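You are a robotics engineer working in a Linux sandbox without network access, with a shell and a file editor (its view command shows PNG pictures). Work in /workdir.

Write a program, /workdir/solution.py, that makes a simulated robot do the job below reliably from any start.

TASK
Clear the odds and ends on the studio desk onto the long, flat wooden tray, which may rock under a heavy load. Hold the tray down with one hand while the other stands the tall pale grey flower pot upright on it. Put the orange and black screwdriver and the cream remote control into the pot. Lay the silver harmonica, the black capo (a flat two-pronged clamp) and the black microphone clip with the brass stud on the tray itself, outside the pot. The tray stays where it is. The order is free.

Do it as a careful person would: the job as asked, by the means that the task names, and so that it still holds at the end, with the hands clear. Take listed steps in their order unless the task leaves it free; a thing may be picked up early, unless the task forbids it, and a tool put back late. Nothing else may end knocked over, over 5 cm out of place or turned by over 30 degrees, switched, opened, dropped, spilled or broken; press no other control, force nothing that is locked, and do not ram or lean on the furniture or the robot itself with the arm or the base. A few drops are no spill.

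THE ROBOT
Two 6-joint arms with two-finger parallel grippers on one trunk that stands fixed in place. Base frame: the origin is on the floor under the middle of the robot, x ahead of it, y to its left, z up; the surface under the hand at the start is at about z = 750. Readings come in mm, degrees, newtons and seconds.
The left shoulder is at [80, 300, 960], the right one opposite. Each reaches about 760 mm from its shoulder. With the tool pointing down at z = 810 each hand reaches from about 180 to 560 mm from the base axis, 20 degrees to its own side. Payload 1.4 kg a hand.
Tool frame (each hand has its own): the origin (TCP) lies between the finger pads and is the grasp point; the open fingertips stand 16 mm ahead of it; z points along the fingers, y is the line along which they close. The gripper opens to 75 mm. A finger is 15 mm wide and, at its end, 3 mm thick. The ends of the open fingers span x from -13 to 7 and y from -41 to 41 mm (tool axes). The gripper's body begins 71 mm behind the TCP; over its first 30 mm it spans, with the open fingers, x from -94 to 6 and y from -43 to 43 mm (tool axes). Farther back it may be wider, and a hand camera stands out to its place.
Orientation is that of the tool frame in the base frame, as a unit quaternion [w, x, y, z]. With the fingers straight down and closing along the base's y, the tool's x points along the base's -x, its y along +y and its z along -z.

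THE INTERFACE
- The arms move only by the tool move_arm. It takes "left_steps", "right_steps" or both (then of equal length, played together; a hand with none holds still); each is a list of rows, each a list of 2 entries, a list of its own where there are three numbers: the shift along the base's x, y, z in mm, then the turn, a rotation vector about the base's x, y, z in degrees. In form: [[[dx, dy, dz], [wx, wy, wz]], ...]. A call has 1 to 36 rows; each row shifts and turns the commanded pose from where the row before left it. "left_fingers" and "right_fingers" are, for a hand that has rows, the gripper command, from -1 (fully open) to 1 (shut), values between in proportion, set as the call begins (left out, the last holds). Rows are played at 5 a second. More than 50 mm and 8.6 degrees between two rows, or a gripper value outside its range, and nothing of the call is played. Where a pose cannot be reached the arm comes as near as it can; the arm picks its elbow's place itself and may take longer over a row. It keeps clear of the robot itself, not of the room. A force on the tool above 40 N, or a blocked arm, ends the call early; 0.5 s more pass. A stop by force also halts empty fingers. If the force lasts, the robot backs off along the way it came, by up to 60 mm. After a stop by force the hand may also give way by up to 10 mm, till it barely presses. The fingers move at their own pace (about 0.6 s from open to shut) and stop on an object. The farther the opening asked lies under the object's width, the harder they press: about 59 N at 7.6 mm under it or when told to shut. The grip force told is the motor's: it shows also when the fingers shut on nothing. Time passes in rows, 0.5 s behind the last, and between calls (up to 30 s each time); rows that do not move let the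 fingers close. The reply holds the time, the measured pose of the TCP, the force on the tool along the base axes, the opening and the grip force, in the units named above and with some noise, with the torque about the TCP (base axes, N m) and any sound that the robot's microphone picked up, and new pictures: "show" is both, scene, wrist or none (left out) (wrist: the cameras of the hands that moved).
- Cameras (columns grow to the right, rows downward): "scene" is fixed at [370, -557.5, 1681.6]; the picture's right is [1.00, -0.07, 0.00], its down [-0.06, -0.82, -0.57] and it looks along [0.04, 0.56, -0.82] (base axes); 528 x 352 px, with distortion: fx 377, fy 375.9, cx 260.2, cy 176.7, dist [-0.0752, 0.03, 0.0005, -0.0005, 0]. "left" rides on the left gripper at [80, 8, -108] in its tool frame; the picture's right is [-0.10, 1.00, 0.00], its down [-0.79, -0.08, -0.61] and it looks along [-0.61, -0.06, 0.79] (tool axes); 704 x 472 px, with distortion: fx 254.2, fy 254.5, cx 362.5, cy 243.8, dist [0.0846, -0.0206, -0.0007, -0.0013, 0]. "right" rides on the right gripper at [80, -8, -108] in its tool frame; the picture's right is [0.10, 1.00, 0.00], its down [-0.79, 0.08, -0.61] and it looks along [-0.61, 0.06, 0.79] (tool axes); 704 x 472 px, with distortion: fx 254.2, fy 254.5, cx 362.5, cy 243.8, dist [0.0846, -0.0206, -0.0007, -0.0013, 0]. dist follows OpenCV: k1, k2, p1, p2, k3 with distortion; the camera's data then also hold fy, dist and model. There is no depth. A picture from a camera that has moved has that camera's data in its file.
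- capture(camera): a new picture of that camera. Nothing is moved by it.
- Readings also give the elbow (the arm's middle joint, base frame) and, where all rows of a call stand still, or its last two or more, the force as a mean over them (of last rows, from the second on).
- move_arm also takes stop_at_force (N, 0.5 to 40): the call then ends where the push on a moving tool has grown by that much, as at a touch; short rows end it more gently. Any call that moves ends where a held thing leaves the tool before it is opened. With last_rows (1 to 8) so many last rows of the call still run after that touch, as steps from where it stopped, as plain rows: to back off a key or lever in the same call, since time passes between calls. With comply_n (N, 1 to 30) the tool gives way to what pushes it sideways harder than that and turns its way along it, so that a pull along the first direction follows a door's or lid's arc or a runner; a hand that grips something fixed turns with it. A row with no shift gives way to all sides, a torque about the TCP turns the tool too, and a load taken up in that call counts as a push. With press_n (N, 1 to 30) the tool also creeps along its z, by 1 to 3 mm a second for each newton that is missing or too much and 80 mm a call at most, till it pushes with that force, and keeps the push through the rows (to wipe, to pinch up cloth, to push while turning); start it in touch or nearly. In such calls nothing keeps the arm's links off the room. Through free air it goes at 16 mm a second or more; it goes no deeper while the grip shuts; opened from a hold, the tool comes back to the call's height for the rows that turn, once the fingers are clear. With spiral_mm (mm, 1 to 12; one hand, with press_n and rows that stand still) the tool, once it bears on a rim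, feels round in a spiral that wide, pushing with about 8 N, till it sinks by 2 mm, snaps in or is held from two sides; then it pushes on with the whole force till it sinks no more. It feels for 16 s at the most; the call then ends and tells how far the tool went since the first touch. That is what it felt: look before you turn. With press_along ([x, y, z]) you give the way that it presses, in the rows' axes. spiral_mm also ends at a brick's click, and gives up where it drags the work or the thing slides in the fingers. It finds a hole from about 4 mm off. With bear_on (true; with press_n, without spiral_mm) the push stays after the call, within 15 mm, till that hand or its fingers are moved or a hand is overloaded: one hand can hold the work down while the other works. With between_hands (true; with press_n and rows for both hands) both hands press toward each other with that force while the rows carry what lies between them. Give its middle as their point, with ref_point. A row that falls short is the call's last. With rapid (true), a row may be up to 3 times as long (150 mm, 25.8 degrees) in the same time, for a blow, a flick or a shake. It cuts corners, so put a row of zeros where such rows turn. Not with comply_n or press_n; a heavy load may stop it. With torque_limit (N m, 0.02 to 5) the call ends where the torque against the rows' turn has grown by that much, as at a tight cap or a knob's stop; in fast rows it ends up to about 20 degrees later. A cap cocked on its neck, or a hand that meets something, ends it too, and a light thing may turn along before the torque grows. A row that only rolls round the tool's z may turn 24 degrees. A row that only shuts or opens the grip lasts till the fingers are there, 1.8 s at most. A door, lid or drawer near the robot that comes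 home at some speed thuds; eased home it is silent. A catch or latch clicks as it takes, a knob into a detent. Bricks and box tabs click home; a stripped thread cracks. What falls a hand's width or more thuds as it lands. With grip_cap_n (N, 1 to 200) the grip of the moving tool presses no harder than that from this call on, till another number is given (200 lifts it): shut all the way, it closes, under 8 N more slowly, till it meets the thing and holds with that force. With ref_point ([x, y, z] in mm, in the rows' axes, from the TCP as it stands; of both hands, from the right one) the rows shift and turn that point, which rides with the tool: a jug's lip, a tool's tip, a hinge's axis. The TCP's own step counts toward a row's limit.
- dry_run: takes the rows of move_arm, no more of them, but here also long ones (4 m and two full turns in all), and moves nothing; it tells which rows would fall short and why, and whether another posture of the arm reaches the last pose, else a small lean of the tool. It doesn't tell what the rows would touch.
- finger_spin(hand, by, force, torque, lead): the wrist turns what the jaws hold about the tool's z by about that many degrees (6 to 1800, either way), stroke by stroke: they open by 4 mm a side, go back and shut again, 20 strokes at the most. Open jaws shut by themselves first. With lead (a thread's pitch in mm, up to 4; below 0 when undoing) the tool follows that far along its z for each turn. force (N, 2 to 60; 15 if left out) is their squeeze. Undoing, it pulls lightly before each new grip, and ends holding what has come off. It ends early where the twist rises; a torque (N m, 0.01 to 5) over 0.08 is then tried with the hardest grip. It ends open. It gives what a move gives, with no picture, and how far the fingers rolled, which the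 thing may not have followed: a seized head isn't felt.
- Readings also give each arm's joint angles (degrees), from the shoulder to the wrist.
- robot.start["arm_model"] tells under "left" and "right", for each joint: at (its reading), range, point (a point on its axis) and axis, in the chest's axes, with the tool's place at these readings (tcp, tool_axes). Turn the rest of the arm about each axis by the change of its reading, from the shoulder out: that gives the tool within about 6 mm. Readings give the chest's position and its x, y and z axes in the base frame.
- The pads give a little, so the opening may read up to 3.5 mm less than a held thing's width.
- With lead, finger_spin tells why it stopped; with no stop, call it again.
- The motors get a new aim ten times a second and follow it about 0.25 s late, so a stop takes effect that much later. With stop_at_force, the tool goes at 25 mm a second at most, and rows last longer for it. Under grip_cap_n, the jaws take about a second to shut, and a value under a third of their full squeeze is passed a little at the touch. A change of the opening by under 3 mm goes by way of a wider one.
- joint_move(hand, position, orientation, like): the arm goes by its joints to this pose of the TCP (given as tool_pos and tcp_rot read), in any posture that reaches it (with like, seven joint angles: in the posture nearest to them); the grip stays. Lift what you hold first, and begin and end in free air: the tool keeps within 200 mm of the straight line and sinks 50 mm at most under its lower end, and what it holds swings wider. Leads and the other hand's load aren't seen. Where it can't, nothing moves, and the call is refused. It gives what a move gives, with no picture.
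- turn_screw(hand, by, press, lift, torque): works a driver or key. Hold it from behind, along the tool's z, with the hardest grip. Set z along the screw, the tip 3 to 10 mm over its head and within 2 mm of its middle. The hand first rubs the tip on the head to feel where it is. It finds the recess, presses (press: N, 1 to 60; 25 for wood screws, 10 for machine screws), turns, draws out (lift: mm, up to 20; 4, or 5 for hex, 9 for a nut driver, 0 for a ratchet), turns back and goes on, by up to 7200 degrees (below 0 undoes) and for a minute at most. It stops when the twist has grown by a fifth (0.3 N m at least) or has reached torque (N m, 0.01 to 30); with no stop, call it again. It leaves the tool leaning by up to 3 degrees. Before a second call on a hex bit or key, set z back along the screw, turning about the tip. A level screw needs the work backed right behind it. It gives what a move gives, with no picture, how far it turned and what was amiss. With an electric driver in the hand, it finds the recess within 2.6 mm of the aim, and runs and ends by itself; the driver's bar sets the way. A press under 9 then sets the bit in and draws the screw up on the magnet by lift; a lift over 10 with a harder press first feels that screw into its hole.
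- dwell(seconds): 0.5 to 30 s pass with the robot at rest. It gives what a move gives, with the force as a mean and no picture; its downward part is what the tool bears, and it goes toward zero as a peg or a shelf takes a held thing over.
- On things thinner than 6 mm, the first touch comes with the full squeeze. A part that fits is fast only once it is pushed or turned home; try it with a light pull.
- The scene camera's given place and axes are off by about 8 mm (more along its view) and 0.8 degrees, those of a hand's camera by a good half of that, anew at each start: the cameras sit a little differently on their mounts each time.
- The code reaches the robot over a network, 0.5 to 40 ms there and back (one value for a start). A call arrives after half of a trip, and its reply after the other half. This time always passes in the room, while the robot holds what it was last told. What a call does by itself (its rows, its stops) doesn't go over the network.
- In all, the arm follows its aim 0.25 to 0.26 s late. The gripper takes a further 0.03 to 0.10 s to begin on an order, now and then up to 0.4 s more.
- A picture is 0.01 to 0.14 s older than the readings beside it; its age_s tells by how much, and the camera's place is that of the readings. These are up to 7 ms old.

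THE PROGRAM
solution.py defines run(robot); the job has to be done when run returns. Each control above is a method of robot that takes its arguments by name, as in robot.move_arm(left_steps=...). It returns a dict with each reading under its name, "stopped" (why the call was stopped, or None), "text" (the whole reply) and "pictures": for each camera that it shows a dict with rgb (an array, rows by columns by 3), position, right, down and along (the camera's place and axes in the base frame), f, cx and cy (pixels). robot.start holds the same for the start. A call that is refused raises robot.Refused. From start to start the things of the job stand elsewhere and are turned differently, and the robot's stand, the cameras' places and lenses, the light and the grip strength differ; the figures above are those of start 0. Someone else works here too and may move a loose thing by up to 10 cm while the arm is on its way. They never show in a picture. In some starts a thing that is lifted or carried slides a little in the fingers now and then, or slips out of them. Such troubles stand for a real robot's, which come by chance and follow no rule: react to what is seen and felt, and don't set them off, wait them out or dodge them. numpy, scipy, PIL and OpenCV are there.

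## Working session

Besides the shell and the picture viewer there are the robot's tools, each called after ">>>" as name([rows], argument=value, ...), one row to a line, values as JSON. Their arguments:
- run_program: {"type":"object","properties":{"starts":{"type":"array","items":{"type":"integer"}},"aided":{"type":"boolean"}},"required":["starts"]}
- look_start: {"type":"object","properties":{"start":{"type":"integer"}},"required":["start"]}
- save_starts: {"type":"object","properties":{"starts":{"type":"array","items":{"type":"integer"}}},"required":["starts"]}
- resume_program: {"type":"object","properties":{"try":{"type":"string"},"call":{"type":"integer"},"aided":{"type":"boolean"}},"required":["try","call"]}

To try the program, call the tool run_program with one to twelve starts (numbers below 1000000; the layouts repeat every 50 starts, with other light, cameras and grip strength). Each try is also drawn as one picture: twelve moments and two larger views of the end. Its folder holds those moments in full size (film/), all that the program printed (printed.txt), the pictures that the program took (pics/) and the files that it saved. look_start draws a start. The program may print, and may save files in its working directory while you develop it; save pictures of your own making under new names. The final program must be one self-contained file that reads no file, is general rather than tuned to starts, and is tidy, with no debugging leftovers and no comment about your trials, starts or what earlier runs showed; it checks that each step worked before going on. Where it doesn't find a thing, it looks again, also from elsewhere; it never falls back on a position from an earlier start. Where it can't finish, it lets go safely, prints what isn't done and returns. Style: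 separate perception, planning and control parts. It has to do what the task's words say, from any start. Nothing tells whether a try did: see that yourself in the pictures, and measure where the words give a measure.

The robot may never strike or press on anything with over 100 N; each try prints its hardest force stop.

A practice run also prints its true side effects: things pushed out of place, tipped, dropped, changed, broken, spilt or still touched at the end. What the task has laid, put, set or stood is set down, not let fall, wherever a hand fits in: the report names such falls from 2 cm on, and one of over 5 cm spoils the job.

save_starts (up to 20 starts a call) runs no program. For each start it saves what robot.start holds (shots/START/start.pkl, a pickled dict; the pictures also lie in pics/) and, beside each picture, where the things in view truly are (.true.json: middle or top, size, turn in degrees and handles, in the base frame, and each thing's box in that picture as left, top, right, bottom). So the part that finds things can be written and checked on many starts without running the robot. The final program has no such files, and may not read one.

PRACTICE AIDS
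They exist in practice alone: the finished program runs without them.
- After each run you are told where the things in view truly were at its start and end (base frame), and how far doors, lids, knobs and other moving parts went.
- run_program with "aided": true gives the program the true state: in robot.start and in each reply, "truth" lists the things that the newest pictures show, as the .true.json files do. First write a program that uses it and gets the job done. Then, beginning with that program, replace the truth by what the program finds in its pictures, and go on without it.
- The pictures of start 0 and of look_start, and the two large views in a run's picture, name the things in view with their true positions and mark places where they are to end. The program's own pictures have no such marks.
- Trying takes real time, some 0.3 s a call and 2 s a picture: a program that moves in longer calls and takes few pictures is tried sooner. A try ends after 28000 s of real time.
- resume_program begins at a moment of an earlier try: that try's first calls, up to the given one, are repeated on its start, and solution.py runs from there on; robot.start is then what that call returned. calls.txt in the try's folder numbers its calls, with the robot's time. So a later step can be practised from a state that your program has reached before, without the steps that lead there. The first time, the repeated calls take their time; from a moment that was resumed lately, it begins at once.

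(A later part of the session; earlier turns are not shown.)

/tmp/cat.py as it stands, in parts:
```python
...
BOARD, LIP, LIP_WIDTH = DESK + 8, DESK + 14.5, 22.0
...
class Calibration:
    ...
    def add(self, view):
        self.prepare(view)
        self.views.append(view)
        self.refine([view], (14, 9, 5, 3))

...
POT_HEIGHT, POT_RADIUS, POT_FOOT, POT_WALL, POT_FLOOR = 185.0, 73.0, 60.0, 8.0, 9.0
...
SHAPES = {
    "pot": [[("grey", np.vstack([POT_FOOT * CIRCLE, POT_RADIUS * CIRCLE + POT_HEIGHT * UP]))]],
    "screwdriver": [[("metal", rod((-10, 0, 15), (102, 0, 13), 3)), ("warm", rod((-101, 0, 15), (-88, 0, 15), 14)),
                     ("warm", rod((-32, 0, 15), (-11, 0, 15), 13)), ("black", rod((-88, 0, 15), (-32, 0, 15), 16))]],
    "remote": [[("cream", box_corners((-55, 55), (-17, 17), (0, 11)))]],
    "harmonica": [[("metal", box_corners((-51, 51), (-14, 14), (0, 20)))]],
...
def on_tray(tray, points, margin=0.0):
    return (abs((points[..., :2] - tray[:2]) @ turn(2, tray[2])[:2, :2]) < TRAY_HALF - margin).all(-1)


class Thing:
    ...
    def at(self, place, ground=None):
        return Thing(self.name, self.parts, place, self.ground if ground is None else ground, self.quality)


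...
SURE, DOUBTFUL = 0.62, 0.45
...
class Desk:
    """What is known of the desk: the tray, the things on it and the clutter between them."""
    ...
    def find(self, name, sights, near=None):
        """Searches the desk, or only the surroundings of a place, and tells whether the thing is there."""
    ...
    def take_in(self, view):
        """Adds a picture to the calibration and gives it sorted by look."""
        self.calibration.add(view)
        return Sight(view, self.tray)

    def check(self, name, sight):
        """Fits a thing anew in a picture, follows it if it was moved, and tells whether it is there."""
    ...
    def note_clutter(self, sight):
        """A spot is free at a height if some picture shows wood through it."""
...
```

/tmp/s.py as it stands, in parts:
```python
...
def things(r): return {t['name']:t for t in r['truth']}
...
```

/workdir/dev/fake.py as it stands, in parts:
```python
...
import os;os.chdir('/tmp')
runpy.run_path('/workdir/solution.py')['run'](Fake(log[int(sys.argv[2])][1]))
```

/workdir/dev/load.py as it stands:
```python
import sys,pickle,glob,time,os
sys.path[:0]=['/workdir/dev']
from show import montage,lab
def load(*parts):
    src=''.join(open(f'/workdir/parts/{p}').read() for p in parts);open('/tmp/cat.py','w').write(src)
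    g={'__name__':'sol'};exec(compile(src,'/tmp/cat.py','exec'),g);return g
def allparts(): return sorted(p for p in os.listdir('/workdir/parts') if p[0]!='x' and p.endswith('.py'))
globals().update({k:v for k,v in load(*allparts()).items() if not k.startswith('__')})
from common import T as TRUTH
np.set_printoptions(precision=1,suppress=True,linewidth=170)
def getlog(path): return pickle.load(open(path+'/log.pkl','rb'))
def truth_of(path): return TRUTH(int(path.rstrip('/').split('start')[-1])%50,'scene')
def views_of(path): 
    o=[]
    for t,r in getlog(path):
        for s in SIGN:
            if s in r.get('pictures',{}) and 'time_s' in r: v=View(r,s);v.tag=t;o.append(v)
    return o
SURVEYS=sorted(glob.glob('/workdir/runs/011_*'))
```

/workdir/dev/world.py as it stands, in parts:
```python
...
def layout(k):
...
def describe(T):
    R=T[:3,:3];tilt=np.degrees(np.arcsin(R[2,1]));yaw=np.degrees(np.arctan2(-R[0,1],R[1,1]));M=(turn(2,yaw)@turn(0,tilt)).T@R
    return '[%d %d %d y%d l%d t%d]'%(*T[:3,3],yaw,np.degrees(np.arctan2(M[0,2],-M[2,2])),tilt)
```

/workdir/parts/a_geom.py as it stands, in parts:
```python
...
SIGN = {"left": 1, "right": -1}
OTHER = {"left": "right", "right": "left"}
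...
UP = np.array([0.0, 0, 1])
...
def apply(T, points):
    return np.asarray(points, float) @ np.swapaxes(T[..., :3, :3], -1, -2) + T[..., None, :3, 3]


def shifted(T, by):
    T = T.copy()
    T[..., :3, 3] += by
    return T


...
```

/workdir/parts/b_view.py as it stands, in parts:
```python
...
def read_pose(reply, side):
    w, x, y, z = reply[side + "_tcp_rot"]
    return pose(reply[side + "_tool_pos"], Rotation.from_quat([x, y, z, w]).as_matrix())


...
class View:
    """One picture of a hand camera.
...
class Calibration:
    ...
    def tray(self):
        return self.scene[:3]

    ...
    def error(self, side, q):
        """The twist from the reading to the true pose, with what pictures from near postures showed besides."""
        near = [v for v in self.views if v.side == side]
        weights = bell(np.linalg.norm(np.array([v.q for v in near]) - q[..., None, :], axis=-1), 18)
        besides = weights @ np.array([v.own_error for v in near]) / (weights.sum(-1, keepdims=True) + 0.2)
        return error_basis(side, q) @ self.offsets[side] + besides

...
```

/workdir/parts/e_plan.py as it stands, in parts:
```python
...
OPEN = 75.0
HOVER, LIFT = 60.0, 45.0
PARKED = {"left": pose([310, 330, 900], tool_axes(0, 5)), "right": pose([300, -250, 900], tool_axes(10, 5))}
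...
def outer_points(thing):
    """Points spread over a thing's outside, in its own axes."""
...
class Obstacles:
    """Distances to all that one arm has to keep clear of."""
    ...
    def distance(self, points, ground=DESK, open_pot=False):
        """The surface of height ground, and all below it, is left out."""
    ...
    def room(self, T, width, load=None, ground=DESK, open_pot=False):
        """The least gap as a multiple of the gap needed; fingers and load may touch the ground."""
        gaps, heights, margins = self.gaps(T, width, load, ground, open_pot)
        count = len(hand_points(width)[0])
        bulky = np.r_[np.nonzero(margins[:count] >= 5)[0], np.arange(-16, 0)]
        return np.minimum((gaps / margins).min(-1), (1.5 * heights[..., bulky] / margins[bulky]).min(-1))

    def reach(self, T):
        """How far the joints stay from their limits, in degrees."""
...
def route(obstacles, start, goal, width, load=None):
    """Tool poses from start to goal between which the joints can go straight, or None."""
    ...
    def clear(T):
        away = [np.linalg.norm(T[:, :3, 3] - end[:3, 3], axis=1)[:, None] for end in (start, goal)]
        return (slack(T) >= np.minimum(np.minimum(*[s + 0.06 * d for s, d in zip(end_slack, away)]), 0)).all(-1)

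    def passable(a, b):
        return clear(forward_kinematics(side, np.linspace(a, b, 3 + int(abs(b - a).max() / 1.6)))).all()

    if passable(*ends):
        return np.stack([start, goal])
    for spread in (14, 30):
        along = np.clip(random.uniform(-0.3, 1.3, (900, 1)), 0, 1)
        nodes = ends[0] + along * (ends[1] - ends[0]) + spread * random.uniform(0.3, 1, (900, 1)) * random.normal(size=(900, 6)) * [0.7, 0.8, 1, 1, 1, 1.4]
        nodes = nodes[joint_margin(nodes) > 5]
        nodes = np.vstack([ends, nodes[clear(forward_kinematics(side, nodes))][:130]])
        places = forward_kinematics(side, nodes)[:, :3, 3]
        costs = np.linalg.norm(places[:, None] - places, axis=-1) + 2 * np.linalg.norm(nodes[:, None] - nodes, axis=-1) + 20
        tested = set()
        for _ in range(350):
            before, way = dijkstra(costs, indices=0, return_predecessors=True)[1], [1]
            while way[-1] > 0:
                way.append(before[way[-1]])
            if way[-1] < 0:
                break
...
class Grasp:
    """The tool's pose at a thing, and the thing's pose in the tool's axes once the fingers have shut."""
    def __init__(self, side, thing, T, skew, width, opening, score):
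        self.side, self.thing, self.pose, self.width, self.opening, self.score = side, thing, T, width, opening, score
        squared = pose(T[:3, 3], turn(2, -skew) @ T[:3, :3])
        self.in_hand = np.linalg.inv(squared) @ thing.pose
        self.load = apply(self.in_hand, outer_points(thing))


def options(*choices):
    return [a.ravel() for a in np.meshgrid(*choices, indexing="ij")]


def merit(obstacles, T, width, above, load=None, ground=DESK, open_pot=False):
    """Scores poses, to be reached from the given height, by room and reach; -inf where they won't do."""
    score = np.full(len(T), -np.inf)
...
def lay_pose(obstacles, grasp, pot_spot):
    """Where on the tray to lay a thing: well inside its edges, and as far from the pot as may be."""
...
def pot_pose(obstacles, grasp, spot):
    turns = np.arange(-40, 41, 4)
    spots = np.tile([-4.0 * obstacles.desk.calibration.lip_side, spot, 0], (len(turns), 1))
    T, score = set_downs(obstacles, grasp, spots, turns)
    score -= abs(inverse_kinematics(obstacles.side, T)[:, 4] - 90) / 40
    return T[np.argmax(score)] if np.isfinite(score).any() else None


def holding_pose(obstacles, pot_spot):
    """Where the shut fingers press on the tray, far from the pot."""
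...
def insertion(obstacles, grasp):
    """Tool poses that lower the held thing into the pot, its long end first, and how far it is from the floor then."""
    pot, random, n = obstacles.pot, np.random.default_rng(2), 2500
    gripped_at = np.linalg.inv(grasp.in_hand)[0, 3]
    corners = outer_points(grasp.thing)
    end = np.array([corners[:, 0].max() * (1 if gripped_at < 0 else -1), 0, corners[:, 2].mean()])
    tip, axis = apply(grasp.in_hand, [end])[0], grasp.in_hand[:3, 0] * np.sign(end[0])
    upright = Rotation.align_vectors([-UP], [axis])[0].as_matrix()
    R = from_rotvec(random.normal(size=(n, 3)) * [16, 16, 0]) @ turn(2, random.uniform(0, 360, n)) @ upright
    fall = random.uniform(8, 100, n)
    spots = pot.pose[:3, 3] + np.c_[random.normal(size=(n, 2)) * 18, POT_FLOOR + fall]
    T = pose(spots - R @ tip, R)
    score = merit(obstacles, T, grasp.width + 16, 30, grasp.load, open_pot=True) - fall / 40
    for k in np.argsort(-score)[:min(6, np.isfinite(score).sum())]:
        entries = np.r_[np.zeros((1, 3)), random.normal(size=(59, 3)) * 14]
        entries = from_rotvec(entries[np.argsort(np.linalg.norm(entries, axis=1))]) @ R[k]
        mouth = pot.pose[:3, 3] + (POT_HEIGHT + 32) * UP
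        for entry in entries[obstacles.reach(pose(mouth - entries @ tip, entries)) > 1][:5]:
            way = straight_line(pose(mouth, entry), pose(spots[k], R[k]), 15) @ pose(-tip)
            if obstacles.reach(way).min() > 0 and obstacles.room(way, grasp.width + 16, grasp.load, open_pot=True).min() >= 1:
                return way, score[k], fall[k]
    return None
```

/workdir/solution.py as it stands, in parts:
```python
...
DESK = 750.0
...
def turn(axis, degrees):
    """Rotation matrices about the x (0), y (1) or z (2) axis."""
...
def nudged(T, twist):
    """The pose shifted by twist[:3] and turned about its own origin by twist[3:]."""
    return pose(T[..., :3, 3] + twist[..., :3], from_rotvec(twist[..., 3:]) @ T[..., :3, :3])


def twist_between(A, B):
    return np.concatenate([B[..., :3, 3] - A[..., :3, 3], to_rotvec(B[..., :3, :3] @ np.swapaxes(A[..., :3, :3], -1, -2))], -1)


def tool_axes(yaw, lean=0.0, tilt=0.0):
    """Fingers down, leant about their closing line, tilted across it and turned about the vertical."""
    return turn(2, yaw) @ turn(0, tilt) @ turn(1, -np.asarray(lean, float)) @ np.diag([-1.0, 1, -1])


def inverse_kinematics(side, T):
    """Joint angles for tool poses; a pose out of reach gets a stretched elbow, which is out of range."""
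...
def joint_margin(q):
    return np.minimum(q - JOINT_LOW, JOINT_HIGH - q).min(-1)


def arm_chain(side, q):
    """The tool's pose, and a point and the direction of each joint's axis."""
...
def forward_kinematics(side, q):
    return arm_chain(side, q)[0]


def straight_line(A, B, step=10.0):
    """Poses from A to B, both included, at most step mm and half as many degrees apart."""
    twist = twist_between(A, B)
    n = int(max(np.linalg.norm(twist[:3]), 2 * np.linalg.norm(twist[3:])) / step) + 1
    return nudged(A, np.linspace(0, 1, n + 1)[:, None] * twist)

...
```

```bash
cd /workdir; cat >> parts/e_plan.py <<'E'


INTO_POT, ONTO_TRAY = ("remote", "screwdriver"), ("capo", "clip", "harmonica")


def delivery(obstacles, grasp, pot_spot, into_pot):
    """Tool poses from above the place where the held thing belongs down to it, and their score; or None."""
    if into_pot:
        return insertion(obstacles, grasp)
    T = pot_pose(obstacles, grasp, pot_spot) if grasp.thing.name == "pot" else lay_pose(obstacles, grasp, pot_spot)
    return None if T is None else (np.stack([shifted(T, LIFT * UP), T]), 0.0)


def plan_transfer(desk, name, pot_spot, into_pot=False, sides=SIGN):
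    """The best grasp of a thing that also lets the hand bring it to its place, and the score of both; or None."""
    thing, plans = desk.things[name], []
    for side in sides:
        rest, tried = None, []
        for grasp in (pot_grasps if name == "pot" else grasps)(Obstacles(desk, side), thing):
            if len(tried) > 30 or any(score > grasp.score + 0.8 * into_pot for _, score in plans):
                break
            if all(abs(grasp.in_hand - other)[:3].max(0) @ [8, 4, 0, 0.05] > 1.5 for other in tried):
                tried.append(grasp.in_hand)
                rest = rest or Obstacles(desk, side, without=[name])
                way = delivery(rest, grasp, pot_spot, into_pot)
                if way is not None:
                    plans.append((grasp, grasp.score + way[1]))
    return max(plans, key=lambda plan: plan[1], default=None)
E
sed -i 's/return way, score\[k\], fall\[k\]/return way, score[k]/; s/, its long end first, and how far it is from the floor then./, its long end first, and their score; or None./' parts/e_plan.py
cat > dev/tseq.py <<'E'
from world import *
def sim(k,order,spot,verbose=True):
    D=layout(k);out=[];tot=[]
    for n in order:
        t0=time.time();p=plan_transfer(D,n,spot,n in INTO_POT)
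        if p is None: out.append(n+' NONE');tot.append(-9);continue
        g,sc=p;ob=Obstacles(D,g.side,without=[n]);way,_=delivery(ob,g,spot,n in INTO_POT);P=way[-1]@g.in_hand
        r=route(ob,shifted(g.pose,LIFT*UP),way[0],g.width,g.load)
        extra=''
        if n in INTO_POT: extra=' fall %d'%(apply(way[-1],g.load)[:,2].min()-767);del D.things[n]
        else: D.things[n]=D.things[n].at([P[0,3],P[1,3],np.degrees(np.arctan2(P[1,0],P[0,0]))],BOARD)
        if n=='pot': h=holding_pose(Obstacles(D,OTHER[g.side]),spot);extra=' hold '+('NONE' if h is None else describe(h))
        out.append('%s %s %.1f/%.1f w%d %s > %s route %s%s %.1fs'%(n,g.side[0],g.score,sc,g.width,describe(g.pose),describe(way[-1]),None if r is None else len(r),extra,time.time()-t0));tot.append(g.score)
    if verbose: print(k,'\n   '.join(out))
    return tot
if __name__=='__main__':
    for k in sys.argv[3:]: sim(int(k),[{'p':'pot','c':'capo','l':'clip','h':'harmonica','r':'remote','s':'screwdriver'}[c] for c in sys.argv[1]],float(sys.argv[2]))
E
cd dev; python3 tseq.py pchlrs -100 5 9 36 39 48
```

```text
5 pot r 1.9/1.9 w9 [596 -105 915 y20 l42 t0] > [428 -51 923 y32 l42 t0] route 2 hold [466 170 774 y0 l0 t0] 0.7s
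   capo NONE
   harmonica l 2.8/2.8 w28 [385 273 766 y-90 l0 t0] > [456 180 774 y0 l0 t0] route 2 1.4s
   clip l 2.2/2.2 w55 [500 248 767 y90 l12 t0] > [457 108 775 y75 l12 t0] route 3 0.7s
   remote r 3.2/3.1 w34 [373 -353 765 y96 l-11 t0] > [461 -128 941 y-48 l61 t-1] route 3 fall 77 3.8s
   screwdriver l 2.7/4.0 w32 [579 171 770 y90 l0 t-8] > [467 -110 967 y-96 l82 t0] route 4 fall 27 2.6s
9 pot r 1.8/1.8 w9 [576 -238 915 y5 l42 t0] > [435 -175 923 y17 l42 t0] route 2 hold [416 170 774 y0 l0 t0] 0.7s
   capo r 1.0/1.0 w16 [542 -75 767 y90 l24 t0] > [417 122 775 y90 l24 t0] route 4 1.9s
   harmonica l 2.8/2.8 w28 [335 273 766 y-90 l0 t0] > [406 70 774 y0 l0 t0] route 2 1.4s
   clip l 1.5/1.5 w55 [450 258 772 y-90 l24 t-8] > [399 27 780 y-90 l23 t-8] route 3 2.1s
   remote r 3.0/2.3 w34 [335 -353 766 y-90 l6 t0] > [413 -85 956 y28 l78 t-2] route 3 fall 94 3.5s
   screwdriver l 2.7/4.1 w32 [526 72 770 y-91 l0 t8] > [417 -110 967 y-96 l82 t0] route 4 fall 27 2.4s
36 pot r 1.7/1.7 w9 [658 -287 915 y-10 l42 t0] > [526 -227 922 y10 l42 t0] route 2 hold [513 120 774 y0 l8 t0] 0.4s
   capo NONE
   harmonica l 2.8/2.8 w28 [435 223 766 y-90 l0 t0] > [506 130 774 y0 l0 t0] route 3 1.2s
   clip l 1.6/1.6 w52 [641 216 776 y-111 l-6 t16] > [505 77 784 y-116 l-6 t16] route 3 0.5s
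   remote r 2.6/2.8 w34 [434 -409 762 y-100 l-29 t0] > [533 -155 940 y5 l52 t2] route None fall 72 7.0s
   screwdriver l 2.5/3.8 w32 [628 122 773 y90 l-6 t-16] > [516 -156 968 y-96 l76 t0] route 4 fall 27 2.6s
39 pot r 1.4/1.4 w9 [640 -57 915 y25 l48 t0] > [426 -29 923 y37 l48 t0] route 2 hold [452 194 774 y0 l0 t0] 0.6s
   capo l -0.1/-0.1 w43 [623 11 771 y-66 l41 t8] > [438 183 779 y0 l41 t7] route 2 0.5s
   harmonica l 2.8/2.8 w28 [435 324 767 y-90 l12 t0] > [468 101 775 y-90 l12 t0] route 3 1.4s
   clip NONE
   remote r 2.4/1.9 w34 [412 -273 768 y111 l0 t-4] > [489 -79 950 y32 l66 t3] route 4 fall 88 4.8s
   screwdriver l 2.1/2.9 w32 [630 159 776 y-86 l6 t20] > [468 -77 972 y-82 l87 t-2] route 3 fall 47 1.2s
48 pot r 1.4/1.4 w9 [676 -238 915 y5 l48 t0] > [530 -177 923 y13 l47 t0] route 2 hold [516 190 774 y0 l0 t0] 0.4s
   capo NONE
   harmonica l 2.8/2.8 w28 [435 273 766 y-90 l0 t0] > [506 180 774 y0 l0 t0] route 2 1.2s
   clip l 1.3/1.3 w52 [670 225 775 y-13 l36 t-12] > [513 115 783 y-83 l35 t-12] route 3 0.6s
   remote r 2.4/2.4 w34 [451 -446 766 y-100 l-17 t4] > [524 -86 932 y81 l47 t4] route None fall 69 7.5s
   screwdriver l 2.5/3.8 w32 [628 172 773 y90 l-6 t-16] > [516 -106 968 y-96 l76 t0] route 4 fall 27 3.2s
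```

```bash
cd /workdir; python3 - <<'E'
s=open('parts/e_plan.py').read()
a=s.index('    for spread in (14, 30):');b=s.index('        places = forward_kinematics')
s=s[:a]+'''    for spread in (0.5, 1.0, 1.3):
        along, size = np.clip(random.uniform(-0.4, 1.4, (900, 1)), 0, 1), spread * random.uniform(0.3, 1, (900, 1))
        nodes = ends[0] + along * (ends[1] - ends[0])
        moved = nudged(forward_kinematics(side, nodes), size * random.normal(size=(900, 6)) * [90, 90, 70, 16, 16, 24])
        nodes = np.where(random.random((900, 1)) < 0.6, inverse_kinematics(side, moved), nodes + size * random.normal(size=(900, 6)) * 28)
        nodes = nodes[joint_margin(nodes) > 5]
        nodes = np.vstack([ends, nodes[clear(forward_kinematics(side, nodes))][:130]])
'''+s[b:]
a=s.index('def plan_transfer')
s=s[:a]+'''def plan_transfer(desk, name, pot_spot, into_pot, other_pose=None, sides=SIGN):
    """The best grasp of a thing that also lets the hand bring it to its place, or None."""
    thing, best, best_score = desk.things[name], None, -np.inf
    for side in sides:
        around, rest, tried = Obstacles(desk, side, other_pose), Obstacles(desk, side, other_pose, [name]), []
        for grasp in (pot_grasps if name == "pot" else grasps)(around, thing):
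            if len(tried) > 30 or best_score > grasp.score + 0.8 * into_pot:
                break
            if all(abs(grasp.in_hand - other)[:3].max(0) @ [8, 4, 0, 0.05] > 1.5 for other in tried):
                tried.append(grasp.in_hand)
                way, score = delivery(rest, grasp, pot_spot, into_pot) or (None, -np.inf)
                if grasp.score + score > best_score and route(rest, shifted(grasp.pose, LIFT * UP), way[0], grasp.width, grasp.load) is not None:
                    best, best_score = grasp, grasp.score + score
    return best


def look_pose(obstacles, start, point, distance, attempt=0):
    """A pose near start from which the hand's camera looks steeply and freely at a point; or None."""
    side, random, n = obstacles.side, np.random.default_rng(attempt), 1500
    mount = obstacles.desk.calibration.mounts[side]
    R = tool_axes(random.uniform(-120, 120, n), random.uniform(-25, 55, n), random.uniform(-20, 20, n))
    rays = np.c_[random.uniform(-0.3, 0.3, n), random.uniform(-0.6, -0.4, n), np.ones(n)]
    rays = (R @ mount[:3, :3] @ rays[..., None])[..., 0] / np.linalg.norm(rays, axis=1, keepdims=True)
    T = pose(point - distance * random.uniform(0.9, 1.2, (n, 1)) * rays - R @ mount[:3, 3], R)
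    score = merit(obstacles, T, OPEN, 0) - 4 * rays[:, 2] + attempt * random.random(n)
    score -= np.linalg.norm(inverse_kinematics(side, T) - inverse_kinematics(side, start), axis=1) / 120
    able = np.nonzero(np.isfinite(score) & (T[:, 2, 3] > DESK + 70))[0]
    able = able[obstacles.room(T[able], OPEN) > 2.5]
    if obstacles.pot is not None and np.linalg.norm(point[:2] - obstacles.pot.place[:2]) > POT_RADIUS:
        able = able[obstacles.distance(point - np.arange(70, distance, 20)[:, None] * rays[able, None]).min(1) > 20]
    return T[able[np.argmax(score[able])]] if len(able) else None
'''
open('parts/e_plan.py','w').write(s)
s=open('dev/tseq.py').read()
s=s.replace("g,sc=p;ob","g=p;ob").replace("way,_=delivery","way,sc=delivery")
open('dev/tseq.py','w').write(s)
E
cat > parts/f_control.py <<'E'


# =============================================================================
# Control: moving a soft arm along planned poses, and feeling for contact
# =============================================================================

PLAY = np.array([0.22, 0.6, 0.4, 0.27, 0.27, 0.25])  # degrees by which friction makes each joint trail its command
STIFFNESS = np.array([80.0, 80, 80, 10, 10, 10])  # N m per radian
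WEIGHT = {"pot": 6.0, "screwdriver": 1.0, "remote": 0.4, "harmonica": 0.6, "capo": 0.4, "clip": 0.4}  # N
FAST, STEADY, SLOW, CREEP = 32.0, 20.0, 11.0, 3.5  # mm per row
STILL = [[0, 0, 0], [0, 0, 0]]


class Setback(Exception):
    """A step did not work out."""


class Arm:
    """Commands run ahead of the wanted joint angles by the friction's play, the load's sag and a learnt bias."""

    def __init__(self, robot, side):
        self.robot, self.side, self.calibration = robot, side, None
        self.read(robot.start)
        self.command, self.bias, self.free_bias, self.held = self.reading, np.zeros(6), np.zeros(6), None

    def read(self, reply):
        self.reply, self.reading, self.width = reply, read_pose(reply, self.side), reply[self.side + "_width"]
        self.q = inverse_kinematics(self.side, self.reading)

    @property
    def pose(self):
        return nudged(self.reading, self.calibration.error(self.side, self.q))

    def sag(self, q):
        if self.held is None:
            return np.zeros(np.shape(q))
        T, points, axes = arm_chain(self.side, q)
        levers = apply(T, [self.held.load.mean(0)]) - points
        return np.degrees((np.cross(levers, -WEIGHT[self.held.thing.name] * UP) * axes).sum(-1) / 1000 / STIFFNESS)

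    def lag(self):
        return inverse_kinematics(self.side, self.command) - self.q + self.sag(self.q) - self.bias

    def send(self, rows, opening=None, **options):
        if opening is not None:
            options[self.side + "_fingers"] = float(np.clip(1 - 2 * opening / OPEN, -1, 1))
        self.read(self.robot.move_arm(**{self.side + "_steps": rows}, **options))
        if self.reply["stopped"]:
            self.command = self.reading
            raise Setback(self.reply["stopped"])

    def follow(self, joints, speeds, opening=None, touching=False, show=None):
        """Goes straight in joint space through the given joint readings, at a speed for each stretch."""
        path, pace = [self.q], [speeds[0]]
        for goal, speed in zip(joints, speeds):
            count = int(2 * abs(goal - path[-1]).max()) + 1
            path, pace = path + list(np.linspace(path[-1], goal, count + 1)[1:]), pace + [speed] * count
        play = [np.clip(self.lag(), -PLAY, PLAY)]
        for step in np.diff(path, axis=0):
            play.append(np.clip(play[-1] + 8 * step, -PLAY, PLAY))
        commands = np.vstack([inverse_kinematics(self.side, self.command), np.add(path, play) - self.sag(path) + self.bias])
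        T = forward_kinematics(self.side, commands)
        twists, pace = twist_between(T[:-1], T[1:]), np.array(pace)
        lengths = np.linalg.norm(twists[:, :3], axis=1) / pace, np.linalg.norm(twists[:, 3:], axis=1) / np.minimum(6, pace / 3)
        times = np.r_[0, np.cumsum(np.maximum(*lengths) + 1e-9)]
        ticks = np.linspace(0, times[-1], int(times[-1]) + 2)[1:]
        T = np.concatenate([self.command[None], forward_kinematics(self.side, np.stack([np.interp(ticks, times, c) for c in commands.T], 1))])
        rows = twist_between(T[:-1], T[1:]).reshape(-1, 2, 3).tolist() + [STILL]
        for first in range(0, len(rows), 36):
            self.send(rows[first:first + 36], opening if first == 0 else None, show=show if show and first + 36 >= len(rows) else "none")
        self.command = T[-1]
        if not touching:
            self.bias = self.bias + self.lag() - np.clip(self.lag(), -PLAY, PLAY)

    def move(self, poses, speed, **options):
        self.follow(self.calibration.joints(self.side, poses), [speed] * len(poses), **options)

    def line(self, goal, speed, **options):
        self.move(straight_line(self.pose, goal)[1:], speed, **options)

    def rise(self, height, **options):
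        """Goes straight up, gently at first, as far as the joints allow."""
        joints = self.calibration.joints(self.side, shifted(self.pose, np.linspace(0, height, 9)[1:, None] * UP))
        joints = joints[:max(1, np.cumprod(joint_margin(joints) > -2).sum())]
        self.follow(joints, [2 * CREEP] + [SLOW] * 7, **options)

    def touch_down(self, goal, beyond=7.0, limit=20.0, **options):
        """Lowers the tool until it is held up; tells how far above goal that is."""
        self.line(shifted(goal, 12 * UP), SLOW, touching=True, **options)
        while True:
            self.line(shifted(goal, -beyond * UP), CREEP, touching=True)
            height = self.pose[2, 3] - goal[2, 3]
            if height + beyond > 3.5:
                return height
            beyond += 6
            if beyond > limit:
                raise Setback("nothing was felt where the surface should be")

    def grip(self, grasp):
        self.send([STILL] * 5, opening=0)
        if not max(3, 0.55 * grasp.width) < self.width < grasp.width + 12:
            raise Setback("the fingers did not shut on the " + grasp.thing.name)
        self.held, self.free_bias = grasp, self.bias

    def check_hold(self):
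        if self.width < max(2.5, 0.4 * self.held.width):
            raise Setback("the " + self.held.thing.name + " slipped out")

    def unload(self):
        if self.held is not None:
            self.held, self.bias = None, self.free_bias

    def let_go(self, opening):
        """Takes the tension out of the arm, so that it stays where it is, and opens the fingers."""
        self.unload()
        self.follow([self.q], [2 * CREEP], touching=True)
        self.send([STILL] * 4, opening=opening)

    def bear_down(self, force):
        self.send([STILL] * 5, press_n=force, press_along=[0, 0, -1], bear_on=True)
E
cat > parts/g_task.py <<'E'


# =============================================================================
# The job
# =============================================================================

# Tool readings (place, yaw, lean) high above the desk from which the hand cameras see all of it.
SURVEY = {"left": [([370, 130, 950], -20, 0), ([460, 60, 990], -32, 22), ([500, 240, 940], -8, 14)],
          "right": [([370, -130, 950], 20, 0), ([460, -80, 990], 30, 22), ([470, -270, 990], 4, 22)]}
ORDER = ("harmonica", "clip", "capo", "pot", "remote", "screwdriver")
POT_SPOT = -110.0  # along the tray, from its middle
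HOLDING_FORCE = 8.0


class Job:
    def __init__(self, robot):
        self.arms = {side: Arm(robot, side) for side in SIGN}
        self.done, self.holder = set(), None
        views = [View(robot.start, side) for side in SIGN]
        for side, arm in self.arms.items():
            for place, yaw, lean in SURVEY[side]:
                way = straight_line(arm.reading, pose(place, tool_axes(yaw, lean)), 60)[1:]
                arm.follow(inverse_kinematics(side, way), [FAST] * len(way), show="wrist")
                views.append(View(arm.reply, side))
        self.desk = Desk(views)
        for arm in self.arms.values():
            arm.calibration = self.desk.calibration

    def obstacles(self, arm, without=()):
        return Obstacles(self.desk, arm.side, self.arms[OTHER[arm.side]].pose, without)

    def travel(self, arm, goal, opening=None, **options):
        held = arm.held
        way = route(self.obstacles(arm), arm.pose, goal, max(arm.width, opening or 0), held and held.load)
        if way is None:
            raise Setback("there is no free way for the " + arm.side + " arm")
        arm.move(way[1:], FAST if held is None else SLOW if held.thing.name == "pot" else STEADY, opening=opening, **options)

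    def park(self, arm):
        if arm is not self.holder and np.linalg.norm(twist_between(arm.pose, PARKED[arm.side])) > 25:
            self.travel(arm, PARKED[arm.side])

    def sight(self, arm):
        """Takes in the picture of the arm's last move."""
        return self.desk.take_in(View(arm.reply, arm.side))

    def look_at(self, point, distance, attempt=0):
        """A picture of a point by the nearest hand that can take one, or None."""
        for side in sorted(SIGN, key=lambda side: -SIGN[side] * point[1]):
            arm = self.arms[side]
            goal = None if arm is self.holder else look_pose(Obstacles(self.desk, side), arm.pose, point, distance, attempt)
            if goal is not None:
                self.park(self.arms[OTHER[side]])
                self.travel(arm, goal, OPEN, show="wrist")
                return self.sight(arm)
        return None

    def seek(self, name, last_seen):
        """Looks over the desk for a thing, beginning where it was last seen."""
        spots = [np.array([self.desk.front + x, self.desk.tray[1] + y]) for x in (80, 240) for y in (-360, -180, 0, 160, 320)]
        spots = [last_seen[:2]] + sorted(spots, key=lambda spot: np.linalg.norm(spot - last_seen[:2]))
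        for attempt, spot in enumerate(spots):
            sight = self.look_at(np.r_[spot, DESK + 80 * (name == "pot")], 330 if name == "pot" else 270, attempt % 2)
            if sight and self.desk.find(name, [sight]) and self.desk.things[name].quality > SURE:
                return
        self.desk.things.pop(name, None)
        raise Setback("the " + name + " is nowhere to be seen")

    def approach(self, name, into_pot):
        """Brings a hand over a thing, and gives the grasp that fits the picture from there."""
        for _ in range(4):
            sides = [OTHER[self.holder.side]] if self.holder else SIGN
            grasp = plan_transfer(self.desk, name, POT_SPOT, into_pot, self.holder and self.holder.pose, sides)
            if grasp is None:
                raise Setback("no hand can take the " + name + " to its place")
            arm = self.arms[grasp.side]
            self.park(self.arms[OTHER[grasp.side]])
            if name == "pot" and self.holder is None:
                self.hold_tray(self.arms[OTHER[grasp.side]])
            self.travel(arm, shifted(grasp.pose, HOVER * UP), max(grasp.opening, 50), show="wrist")
            sight = self.sight(arm)
            if not self.desk.check(name, sight):
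                raise Setback("the " + name + " is no longer where it was")
            self.desk.note_clutter(sight)
            grasp = grasp.following(self.desk.things[name])
            obstacles = self.obstacles(arm)
            if grasp and obstacles.reach(grasp.pose[None]) > -1 and obstacles.room(grasp.pose, grasp.opening, None, grasp.thing.ground, True) > 0.7:
                return arm, grasp
        raise Setback("the " + name + " does not keep still")

    def pick_up(self, arm, grasp):
        if grasp.thing.name == "pot":
            arm.line(grasp.pose, SLOW, opening=grasp.opening, touching=True)
            above = arm.pose[2, 3] - grasp.pose[2, 3]
        else:
            above = arm.touch_down(grasp.pose, opening=grasp.opening)
        if above > 8:
            raise Setback("the fingers met something on the way down")
        arm.grip(grasp)
        del self.desk.things[grasp.thing.name]
        arm.rise(LIFT)
        arm.check_hold()

    def hold_tray(self, arm):
        goal = holding_pose(Obstacles(self.desk, arm.side), POT_SPOT)
        if goal is None:
            raise Setback("there is no room to hold the tray")
        self.travel(arm, shifted(goal, HOVER * UP), 0)
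        if abs(arm.touch_down(goal)) > 9:
            raise Setback("the holding hand is not on the tray")
        self.holder = arm
        arm.bear_down(HOLDING_FORCE)

    def release_tray(self):
        if self.holder is not None:
            arm, self.holder = self.holder, None
            arm.rise(HOVER)
            arm.rise(20)

    def set_on_tray(self, arm, way):
        grasp = arm.held
        above = arm.touch_down(way[-1], limit=32)
        arm.check_hold()
        if above > 22:
            raise Setback("the " + grasp.thing.name + " is caught above the tray")
        T = arm.pose @ grasp.in_hand
        arm.let_go(min(grasp.opening, grasp.width + (36 if grasp.thing.name == "pot" else 22)))
        self.desk.things[grasp.thing.name] = grasp.thing.at([T[0, 3], T[1, 3], np.degrees(np.arctan2(T[1, 0], T[0, 0]))], BOARD)
        arm.rise(HOVER)

    def lower_into_pot(self, arm, way):
        """Goes down in stages, since the thing may come to stand on what is in the pot already."""
        grasp, rim = arm.held, self.desk.things["pot"].ground + POT_HEIGHT
        for stage in np.array_split(way, max(2, len(way) // 3)):
            arm.move(stage, SLOW, touching=True)
            if np.linalg.norm((arm.pose - stage[-1])[:3, 3]) > 11:
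                break
        arm.check_hold()
        if apply(arm.pose, grasp.load)[:, 2].min() > rim - 45:
            raise Setback("the " + grasp.thing.name + " is caught on the pot's rim")
        arm.let_go(grasp.width + 16)
        arm.rise(HOVER)

    def deliver(self, arm, into_pot):
        way, _ = delivery(self.obstacles(arm), arm.held, POT_SPOT, into_pot) or (None, 0)
        if way is None:
            raise Setback("there is no room for the " + arm.held.thing.name)
        self.travel(arm, way[0])
        arm.check_hold()
        (self.lower_into_pot if into_pot else self.set_on_tray)(arm, way)

    def lies_on_tray(self, name):
        """Looks at a thing, and tells whether it is on the tray."""
        for attempt in range(3):
            known = self.desk.things[name]
            sight = self.look_at(known.pose[:3, 3] + 80 * (name == "pot") * UP, 330 if name == "pot" else 230, attempt)
            if sight and self.desk.check(name, sight):
                thing = self.desk.things[name]
                return on_tray(self.desk.tray, thing.pose[:3, 3], 45 if name == "pot" else 22)
            self.desk.things[name] = known
        del self.desk.things[name]
        return False

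    def recover(self):
        """Frees both hands after a setback; what is still held is put down on the tray."""
        for arm in self.arms.values():
            if arm is self.holder or np.linalg.norm(twist_between(arm.pose, PARKED[arm.side])) < 25:
                continue
            if arm.held and arm.width > max(2.5, 0.4 * arm.held.width):
                arm.rise(LIFT)
                self.deliver(arm, False)
            else:
                arm.let_go(max(arm.width + 14, 30))
                arm.rise(HOVER)
        self.release_tray()

    def transfer(self, name, last_seen):
        if name not in self.desk.things or self.desk.things[name].quality < SURE:
            self.seek(name, last_seen)
        if name in INTO_POT and "pot" not in self.done:
            raise Setback("the pot is not on the tray")
        arm, grasp = self.approach(name, name in INTO_POT)
        self.pick_up(arm, grasp)
        self.deliver(arm, name in INTO_POT)
        self.release_tray()
        if name not in INTO_POT and not self.lies_on_tray(name):
            raise Setback("the " + name + " is not on the tray")
        self.done.add(name)

    def work(self):
        for name in ORDER:
            last_seen = self.desk.things[name].place if name in self.desk.things else self.desk.tray
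            for _ in range(3):
                try:
                    self.transfer(name, last_seen)
                    break
                except Setback as setback:
                    print("Setback:", setback)
                    self.recover()
                    self.desk.things.pop(name, None)
        for arm in self.arms.values():
            self.park(arm)


def run(robot):
    job = Job(robot)
    job.work()
    print("Not done: " + ", ".join(name for name in ORDER if name not in job.done) if len(job.done) < len(ORDER) else "All is done.")
E
python3 - <<'E'
s=open('/workdir/parts/e_plan.py').read()
s=s.replace('''        self.side, self.thing, self.pose, self.width, self.opening, self.score = side, thing, T, width, opening, score
''','''        self.side, self.thing, self.pose, self.skew = side, thing, T, skew
        self.width, self.opening, self.score = width, opening, score
''')
s=s.replace('''        self.load = apply(self.in_hand, outer_points(thing))
''','''        self.load = apply(self.in_hand, outer_points(thing))

    def following(self, thing):
        """The same grasp of the thing as it has now been seen, or None if that is too different."""
        change = twist_between(self.thing.pose, thing.pose)
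        if thing.parts is not self.thing.parts or np.linalg.norm(change) > 25:
            return None
        return Grasp(self.side, thing, thing.pose @ np.linalg.inv(self.thing.pose) @ self.pose, self.skew, self.width, self.opening, self.score)
''')
open('/workdir/parts/e_plan.py','w').write(s)
E
cat > parts/x_log.py <<'E'


# ---- development only ----
import pickle, time, traceback
np.set_printoptions(precision=1, suppress=True, linewidth=200)
LOG = []
def describe(T):
    R=T[:3,:3];tilt=np.degrees(np.arcsin(R[2,1]));yaw=np.degrees(np.arctan2(-R[0,1],R[1,1]));M=(turn(2,yaw)@turn(0,tilt)).T@R
    return '[%d %d %d y%d l%d t%d]'%(*T[:3,3],yaw,np.degrees(np.arctan2(M[0,2],-M[2,2])),tilt)
TAG=['']
TN={'pot':'flower pot','screwdriver':'cross screwdriver','remote':'remote control','capo':'capo','clip':'microphone clip','harmonica':'harmonica'}
class Proxy:
    def __init__(s, r): s.r=r; s.start=r.start; s.Refused=r.Refused; LOG.append(('start', r.start))
    def move_arm(s, **k):
        r=s.r.move_arm(**k); r['_args']=k; LOG.append((TAG[0], r))
        snd=[l for l in r['text'].split('\n') if 'sound' in l.lower() or 'short' in l.lower()]
        if snd or r['stopped']: print('    !!', len(LOG)-1, r['stopped'], snd)
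        return r
def wrap(cls, name, after):
    f=getattr(cls,name)
    def g(self,*a,**k):
        old=TAG[0]
        if cls is Job: TAG[0]=name
        try: out=f(self,*a,**k)
        finally: TAG[0]=old
        after(self,out,*a,**k); return out
    setattr(cls,name,g)
def _f(self,out,joints,speeds,**k):
    e=twist_between(forward_kinematics(self.side,joints[-1]),self.reading)
    print('   ',len(LOG)-1,TAG[0],self.side[0],'t%.0f'%self.reply['time_s'],describe(self.pose if self.calibration else self.reading),'e',e,'w',self.width,'b',(self.bias*10).round().astype(int))
wrap(Arm,'follow',_f)
wrap(Arm,'touch_down',lambda s,o,*a,**k:print('  touch %.1f'%o))
wrap(Arm,'grip',lambda s,o,g:print('  grip',s.width,'of',g.width))
def _t(self,name):
    t=self.things.get(name);return '%s %s'%(name,None if t is None else '%s q%.2f v%d'%(t.place,t.quality,[x is t.parts for x in SHAPES[name]].index(True)))
wrap(Desk,'check',lambda s,o,n,si:print('  check',_t(s,n),'tray',s.tray,'own',si.view.own_error))
wrap(Desk,'find',lambda s,o,n,*a:print('  find',_t(s,n)))
wrap(Job,'__init__',lambda s,o,r:print('tray',s.desk.calibration.scene,s.desk.calibration.lip_side))
for n in('approach','pick_up','hold_tray','release_tray','set_on_tray','lower_into_pot','deliver','lies_on_tray','recover','park','seek'): wrap(Job,n,lambda *a,**k:None)
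_plan=plan_transfer
def plan_transfer(desk,name,*a,**k):
    t0=time.time();g=_plan(desk,name,*a,**k)
    print('plan',name,g and '%s %.1f w%d o%d skew%d %s'%(g.side,g.score,g.width,g.opening,g.skew,describe(g.pose)),'%.1fs'%(time.time()-t0));return g
_run=run
def run(robot):
    try: _run(Proxy(robot))
    finally:
        if not hasattr(robot,'replay'):
            for _,r in LOG: r.get('pictures',{}).pop('scene',None)
            pickle.dump(LOG,open('log.pkl','wb'))
E
cat > dev/build.sh <<'E'
#!/bin/sh
cd /workdir; cat parts/[a-w]_*.py > solution.py; [ "$1" = final ] || cat parts/x_log.py >> solution.py; wc -l solution.py
E
chmod +x dev/build.sh; dev/build.sh
cat > dev/replay.py <<'E'
# feeds a try's recorded replies to the program, to look at its decisions again
import sys,runpy,pickle,numpy as np
class End(BaseException): pass
class Replay:
    replay=True;Refused=KeyError
    def __init__(s,log,n): s.log=log[:n];s.start=log[0][1];s.k=0
    def move_arm(s,**k):
        s.k+=1
        if s.k>=len(s.log): raise End
        return s.log[s.k][1]
def replay(run,n=None,file='/workdir/solution.py'):
    g={'__name__':'sol'};exec(compile(open(file).read(),file,'exec'),g);J=g['Job'];init=J.__init__;jobs=[]
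    def hook(s,r): jobs.append(s);init(s,r)
    J.__init__=hook
    try: g['run'](Replay(pickle.load(open(run+'/log.pkl','rb')),n))
    except End: pass
    return g,jobs[0]
if __name__=='__main__': replay(sys.argv[1],int(sys.argv[2]) if len(sys.argv)>2 else None)
E
cd dev; python3 replay.py ../runs/011_start44 2>&1 | tail -20;  python3 tseq.py hlcprs -110 5 36 39
```

```text
1483 solution.py
    1 __init__ l t2 [369 128 949 y-19 l0 t0] e [-0.2 -1.1 -0.8  0.1  0.1  0.1] w 75.1 b [0 0 0 0 0 0]
    2 __init__ l t4 [461 57 990 y-32 l22 t0] e [ 1.3 -2.6  0.7 -0.2 -0.3 -0.2] w 75.1 b [0 0 0 0 0 0]
    3 __init__ l t6 [499 240 938 y-7 l13 t0] e [-0.1  0.9 -1.1  0.2  0.2  0.3] w 75.1 b [0 0 0 0 0 0]
    4 __init__ r t8 [370 -128 950 y20 l0 t0] e [ 0.   1.4  0.1 -0.1 -0.2  0.1] w 75.0 b [0 0 0 1 0 0]
    5 __init__ r t10 [459 -80 991 y29 l21 t0] e [-0.9 -0.2  1.5  0.1  0.2 -0.2] w 75.0 b [ 0  0  0 -4  0 -3]
    6 __init__ r t12 [472 -270 987 y3 l21 t0] e [ 2.1 -0.7 -2.5 -0.4  0.1 -0.1] w 75.0 b [ 0 -5  2 -4  0 -3]
  find pot [ 617. -119.    0.] q0.77 v0
  find screwdriver [575.5 148.5 269.5] q0.77 v0
  find remote [ 389.8 -312.5   76.9] q0.90 v0
  find harmonica [406.2 314.9   3.3] q0.86 v0
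  find capo [570.5   1.5  -1.6] q0.85 v0
  find clip [617.1 290.9 164.6] q0.77 v1
  find tablet [681.5  87.5   0. ] q0.95 v0
tray [447.2  40.1   0.  344.9] -1
plan harmonica left 2.3 w28 o58 skew0 [370 312 767 y3 l24 t0] 1.2s
5 harmonica l 2.8/0.0 w28 [385 273 766 y-90 l0 t0] > [456 180 774 y0 l0 t0] route 2 1.7s
   clip l 2.2/0.0 w55 [500 248 767 y90 l12 t0] > [457 108 775 y75 l12 t0] route 3 0.9s
   capo r 1.2/0.0 w9 [555 -61 770 y79 l6 t-16] > [454 16 778 y79 l6 t-15] route 2 0.8s
   pot r 1.9/0.0 w9 [596 -105 915 y20 l42 t0] > [428 -61 923 y32 l42 t0] route 2 hold [505 141 774 y14 l0 t0] 0.7s
   remote r 3.1/-0.1 w34 [373 -353 765 y96 l-11 t0] > [461 -138 941 y-48 l61 t-1] route 4 fall 77 10.7s
   screwdriver l 2.7/1.3 w32 [579 171 770 y90 l0 t-8] > [467 -120 967 y-96 l82 t0] route 3 fall 27 7.0s
36 harmonica l 2.8/0.0 w28 [435 223 766 y-90 l0 t0] > [506 130 774 y0 l0 t0] route 3 1.6s
   clip l 1.6/0.0 w52 [641 216 776 y-111 l-6 t16] > [503 76 784 y-101 l-6 t16] route 3 0.9s
   capo r 0.9/0.0 w9 [604 -112 772 y79 l12 t-20] > [491 -34 780 y79 l11 t-20] route 2 0.8s
   pot r 1.7/0.0 w9 [658 -287 915 y-10 l42 t0] > [522 -238 922 y6 l42 t0] route 2 hold [475 98 774 y-14 l0 t0] 0.5s
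   remote r 3.0/-0.7 w34 [435 -403 766 y-90 l6 t0] > [513 -145 956 y28 l78 t-2] route 3 fall 94 28.1s
   screwdriver l 2.5/1.3 w32 [628 122 773 y90 l-6 t-16] > [516 -166 968 y-96 l76 t0] route 3 fall 27 7.6s
39 harmonica l 2.8/0.0 w28 [435 324 767 y-90 l12 t0] > [438 158 775 y-90 l12 t0] route 3 1.6s
   clip l 2.2/0.0 w55 [520 286 765 y-93 l-6 t0] > [446 57 773 y-93 l-5 t0] route 3 0.9s
   capo NONE
   pot r 1.4/0.0 w9 [640 -57 915 y25 l48 t0] > [431 -37 923 y32 l48 t0] route 2 hold [473 186 774 y0 l0 t0] 0.7s
   remote r 3.2/-1.3 w34 [413 -274 767 y111 l12 t0] > [466 -70 955 y28 l84 t-2] route 4 fall 94 7.5s
   screwdriver l 2.1/0.8 w32 [630 159 776 y-86 l6 t20] > [468 -86 972 y-82 l87 t-2] route 4 fall 47 5.4s
```

>>> run_program(starts=[5])

```text
start 5: the program crashed; ended at 44 s after 11 calls; force stops 0; side effects: harmonica is still touched; picture: runs/012_start5/film.png
truly, at the start (base frame, mm): capo middle [574.0, -48.0, 756.0], turned -90.0 degrees; keyboard tray middle [450.0, -10.0, 757.0], turned -90.0 degrees; flower pot middle [620.0, -170.0, 843.0], turned -90.0 degrees; cross screwdriver middle [580.0, 100.0, 765.0], turned -90.0 degrees; remote control middle [378.0, -395.0, 755.0], turned 6.0 degrees; harmonica middle [385.0, 269.0, 760.0], turned -90.0 degrees; microphone clip middle [500.0, 252.0, 765.0], turned -90.0 degrees; fifth c mini keyboard key middle [431.0, 320.0, 767.0], turned to -0.0 degrees (shut 0.0, open 3.0); fourth b mini keyboard key middle [429.0, 338.0, 767.0], turned to -0.0 degrees (shut 0.0, open 3.0); stop key middle [471.0, -323.0, 779.0], slid to -0.0 (shut 0.0, open 3.0); fourth a sharp mini keyboard key middle [448.0, 347.0, 773.0], turned to -0.0 degrees (shut 0.0, open 3.0); fourth a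 mini keyboard key middle [426.0, 357.0, 767.0], turned to -0.0 degrees (shut 0.0, open 3.0); play key middle [471.0, -351.0, 779.0], slid to -0.0 (shut 0.0, open 3.0); fourth g sharp mini keyboard key middle [449.0, 365.0, 773.0], turned to -0.0 degrees (shut 0.0, open 3.0); fourth g mini keyboard key middle [426.0, 375.0, 767.0], turned to -0.0 degrees (shut 0.0, open 3.0); fourth f sharp mini keyboard key middle [450.0, 383.0, 773.0], turned to -0.0 degrees (shut 0.0, open 3.0)
truly, at the end (base frame, mm): capo middle [574.0, -48.0, 756.0], turned -90.0 degrees; keyboard tray middle [450.0, -10.0, 757.0], turned -90.0 degrees; flower pot middle [620.0, -170.0, 843.0], turned -90.0 degrees; cross screwdriver middle [580.0, 100.0, 765.0], turned -90.0 degrees; remote control middle [378.0, -395.0, 755.0], turned 6.0 degrees; harmonica middle [386.0, 269.0, 760.0], turned -89.0 degrees; microphone clip middle [500.0, 252.0, 765.0], turned -90.0 degrees; fifth c mini keyboard key middle [431.0, 320.0, 767.0], turned to -0.0 degrees (shut 0.0, open 3.0); fourth b mini keyboard key middle [429.0, 338.0, 767.0], turned to -0.0 degrees (shut 0.0, open 3.0); third c sharp piano key middle [356.0, 262.0, 682.0], turned to -0.0 degrees (shut 0.0, open 4.0); fourth a mini keyboard key middle [426.0, 357.0, 767.0], turned to -0.0 degrees (shut 0.0, open 3.0); third d sharp piano key middle [356.0, 238.0, 682.0], turned to -0.0 degrees (shut 0.0, open 4.0); second a sharp piano key middle [356.0, 309.0, 682.0], turned to -0.0 degrees (shut 0.0, open 4.0); fourth a sharp mini keyboard key middle [449.0, 347.0, 773.0], turned to -0.0 degrees (shut 0.0, open 3.0); second g sharp piano key middle [356.0, 332.0, 682.0], turned to -0.0 degrees (shut 0.0, open 4.0); fourth g mini keyboard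 key middle [427.0, 375.0, 767.0], turned to -0.0 degrees (shut 0.0, open 3.0)
truly, parts that move: fifth c mini keyboard key turns from 0 (shut) to 3 (open) degrees: -0 at the start, -0 to -0 on the way, -0 at the end; fourth b mini keyboard key turns from 0 (shut) to 3 (open) degrees: -0 at the start, -0 to -0 on the way, -0 at the end; stop key slides from 0 (shut) to 3 (open) mm: -0 at the start, -0 to -0 on the way, -0 at the end; fourth a sharp mini keyboard key turns from 0 (shut) to 3 (open) degrees: -0 at the start, -0 to -0 on the way, -0 at the end; fourth a mini keyboard key turns from 0 (shut) to 3 (open) degrees: -0 at the start, -0 to -0 on the way, -0 at the end; play key slides from 0 (shut) to 3 (open) mm: -0 at the start, -0 to -0 on the way, -0 at the end; fourth g sharp mini keyboard key turns from 0 (shut) to 3 (open) degrees: -0 at the start, -0 to -0 on the way, -0 at the end; fourth g mini keyboard key turns from 0 (shut) to 3 (open) degrees: -0 at the start, -0 to -0 on the way, -0 at the end
y20 l0 t0] e [-1.7  1.3 -0.6  0.1  0.4  0.1] w 75.1 b [ 0  0 -1  0  0  0]
    5 __init__ r t10 [459 -79 990 y29 l22 t0] e [-0.5  0.3  0.4 -0.1 -0.1 -0.1] w 75.1 b [ 0  1 -2  0 -2 -2]
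    6 __init__ r t12 [472 -269 990 y4 l22 t0] e [ 2.2  0.3  0.8 -0.1 -0.   0.3] w 75.1 b [-1 -4  7 -3 -3 -2]
  find pot [ 615.5 -171.     0. ] q0.79 v0
  find screwdriver [575.   95.  269.5] q0.77 v0
  find remote [ 376.8 -397.2   96. ] q0.89 v0
  find harmonica [385.6 267.   90. ] q0.84 v0
  find capo [571. -51.   0.] q0.83 v0
  find clip [497.5 259.   -2. ] q0.83 v0
  find tablet [682.  50.   0.] q0.89 v0
tray [447.5 -11.   -0.  346. ] -1
plan harmonica left 2.8 w28 o58 skew0 [385 271 766 y-89 l0 t0] 1.9s
    7 park r t34 [299 -249 899 y10 l5 t0] e [-0.4  0.4 -0.9  0.3 -0.3  0.2] w 75.1 b [ 0 -4  7 -3  0  0]
    8 approach l t38 [388 269 825 y-89 l0 t0] e [ 2.7 -1.5 -0.8 -0.3  0.4  0.1] w 58.0 b [ 1 -2  0 -1 -1 -1]
  check harmonica [384.8 265.5  90. ] q0.89 v0 tray [447.6 -11.   -0. ] own [-1.3 -0.   0.4  0.  -0.   0.1]
    9 pick_up l t40 [384 270 779 y-90 l0 t0] e [-0.1  0.2  1.3  0.  -0.2 -0.2] w 58.0 b [ 1 -2  0 -1 -1 -1]
    10 pick_up l t42 [384 270 768 y-90 l0 t0] e [-0.   0.1  9.5  0.3 -0.3 -0.1] w 58.0 b [ 1 -2  0 -1 -1 -1]
  touch 2.5
  grip 27.3 of 28
Traceback (most recent call last):
  File "solution.py", line 1479, in run
    try: _run(Proxy(robot))
         ~~~~^^^^^^^^^^^^^^
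  File "solution.py", line 1432, in run
    job.work()
    ~~~~~~~~^^
  File "solution.py", line 1420, in work
    self.transfer(name, last_seen)
    ~~~~~~~~~~~~~^^^^^^^^^^^^^^^^^
  File "solution.py", line 1408, in transfer
    self.pick_up(arm, grasp)
    ~~~~~~~~~~~~^^^^^^^^^^^^
  File "solution.py", line 1457, in g
    try: out=f(self,*a,**k)
             ~^^^^^^^^^^^^^
  File "solution.py", line 1326, in pick_up
    arm.rise(LIFT)
    ~~~~~~~~^^^^^^
  File "solution.py", line 1188, in rise
    joints = self.calibration.joints(self.side, shifted(self.pose, np.linspace(0, height, 9)[1:, None] * UP))
                                                ~~~~~~~^^^^^^^^^^^^^^^^^^^^^^^^^^^^^^^^^^^^^^^^^^^^^^^^^^^^^
  File "solution.py", line 54, in shifted
    T[..., :3, 3] += by
ValueError: non-broadcastable output operand with shape (3,) doesn't match the broadcast shape (8,3)
```

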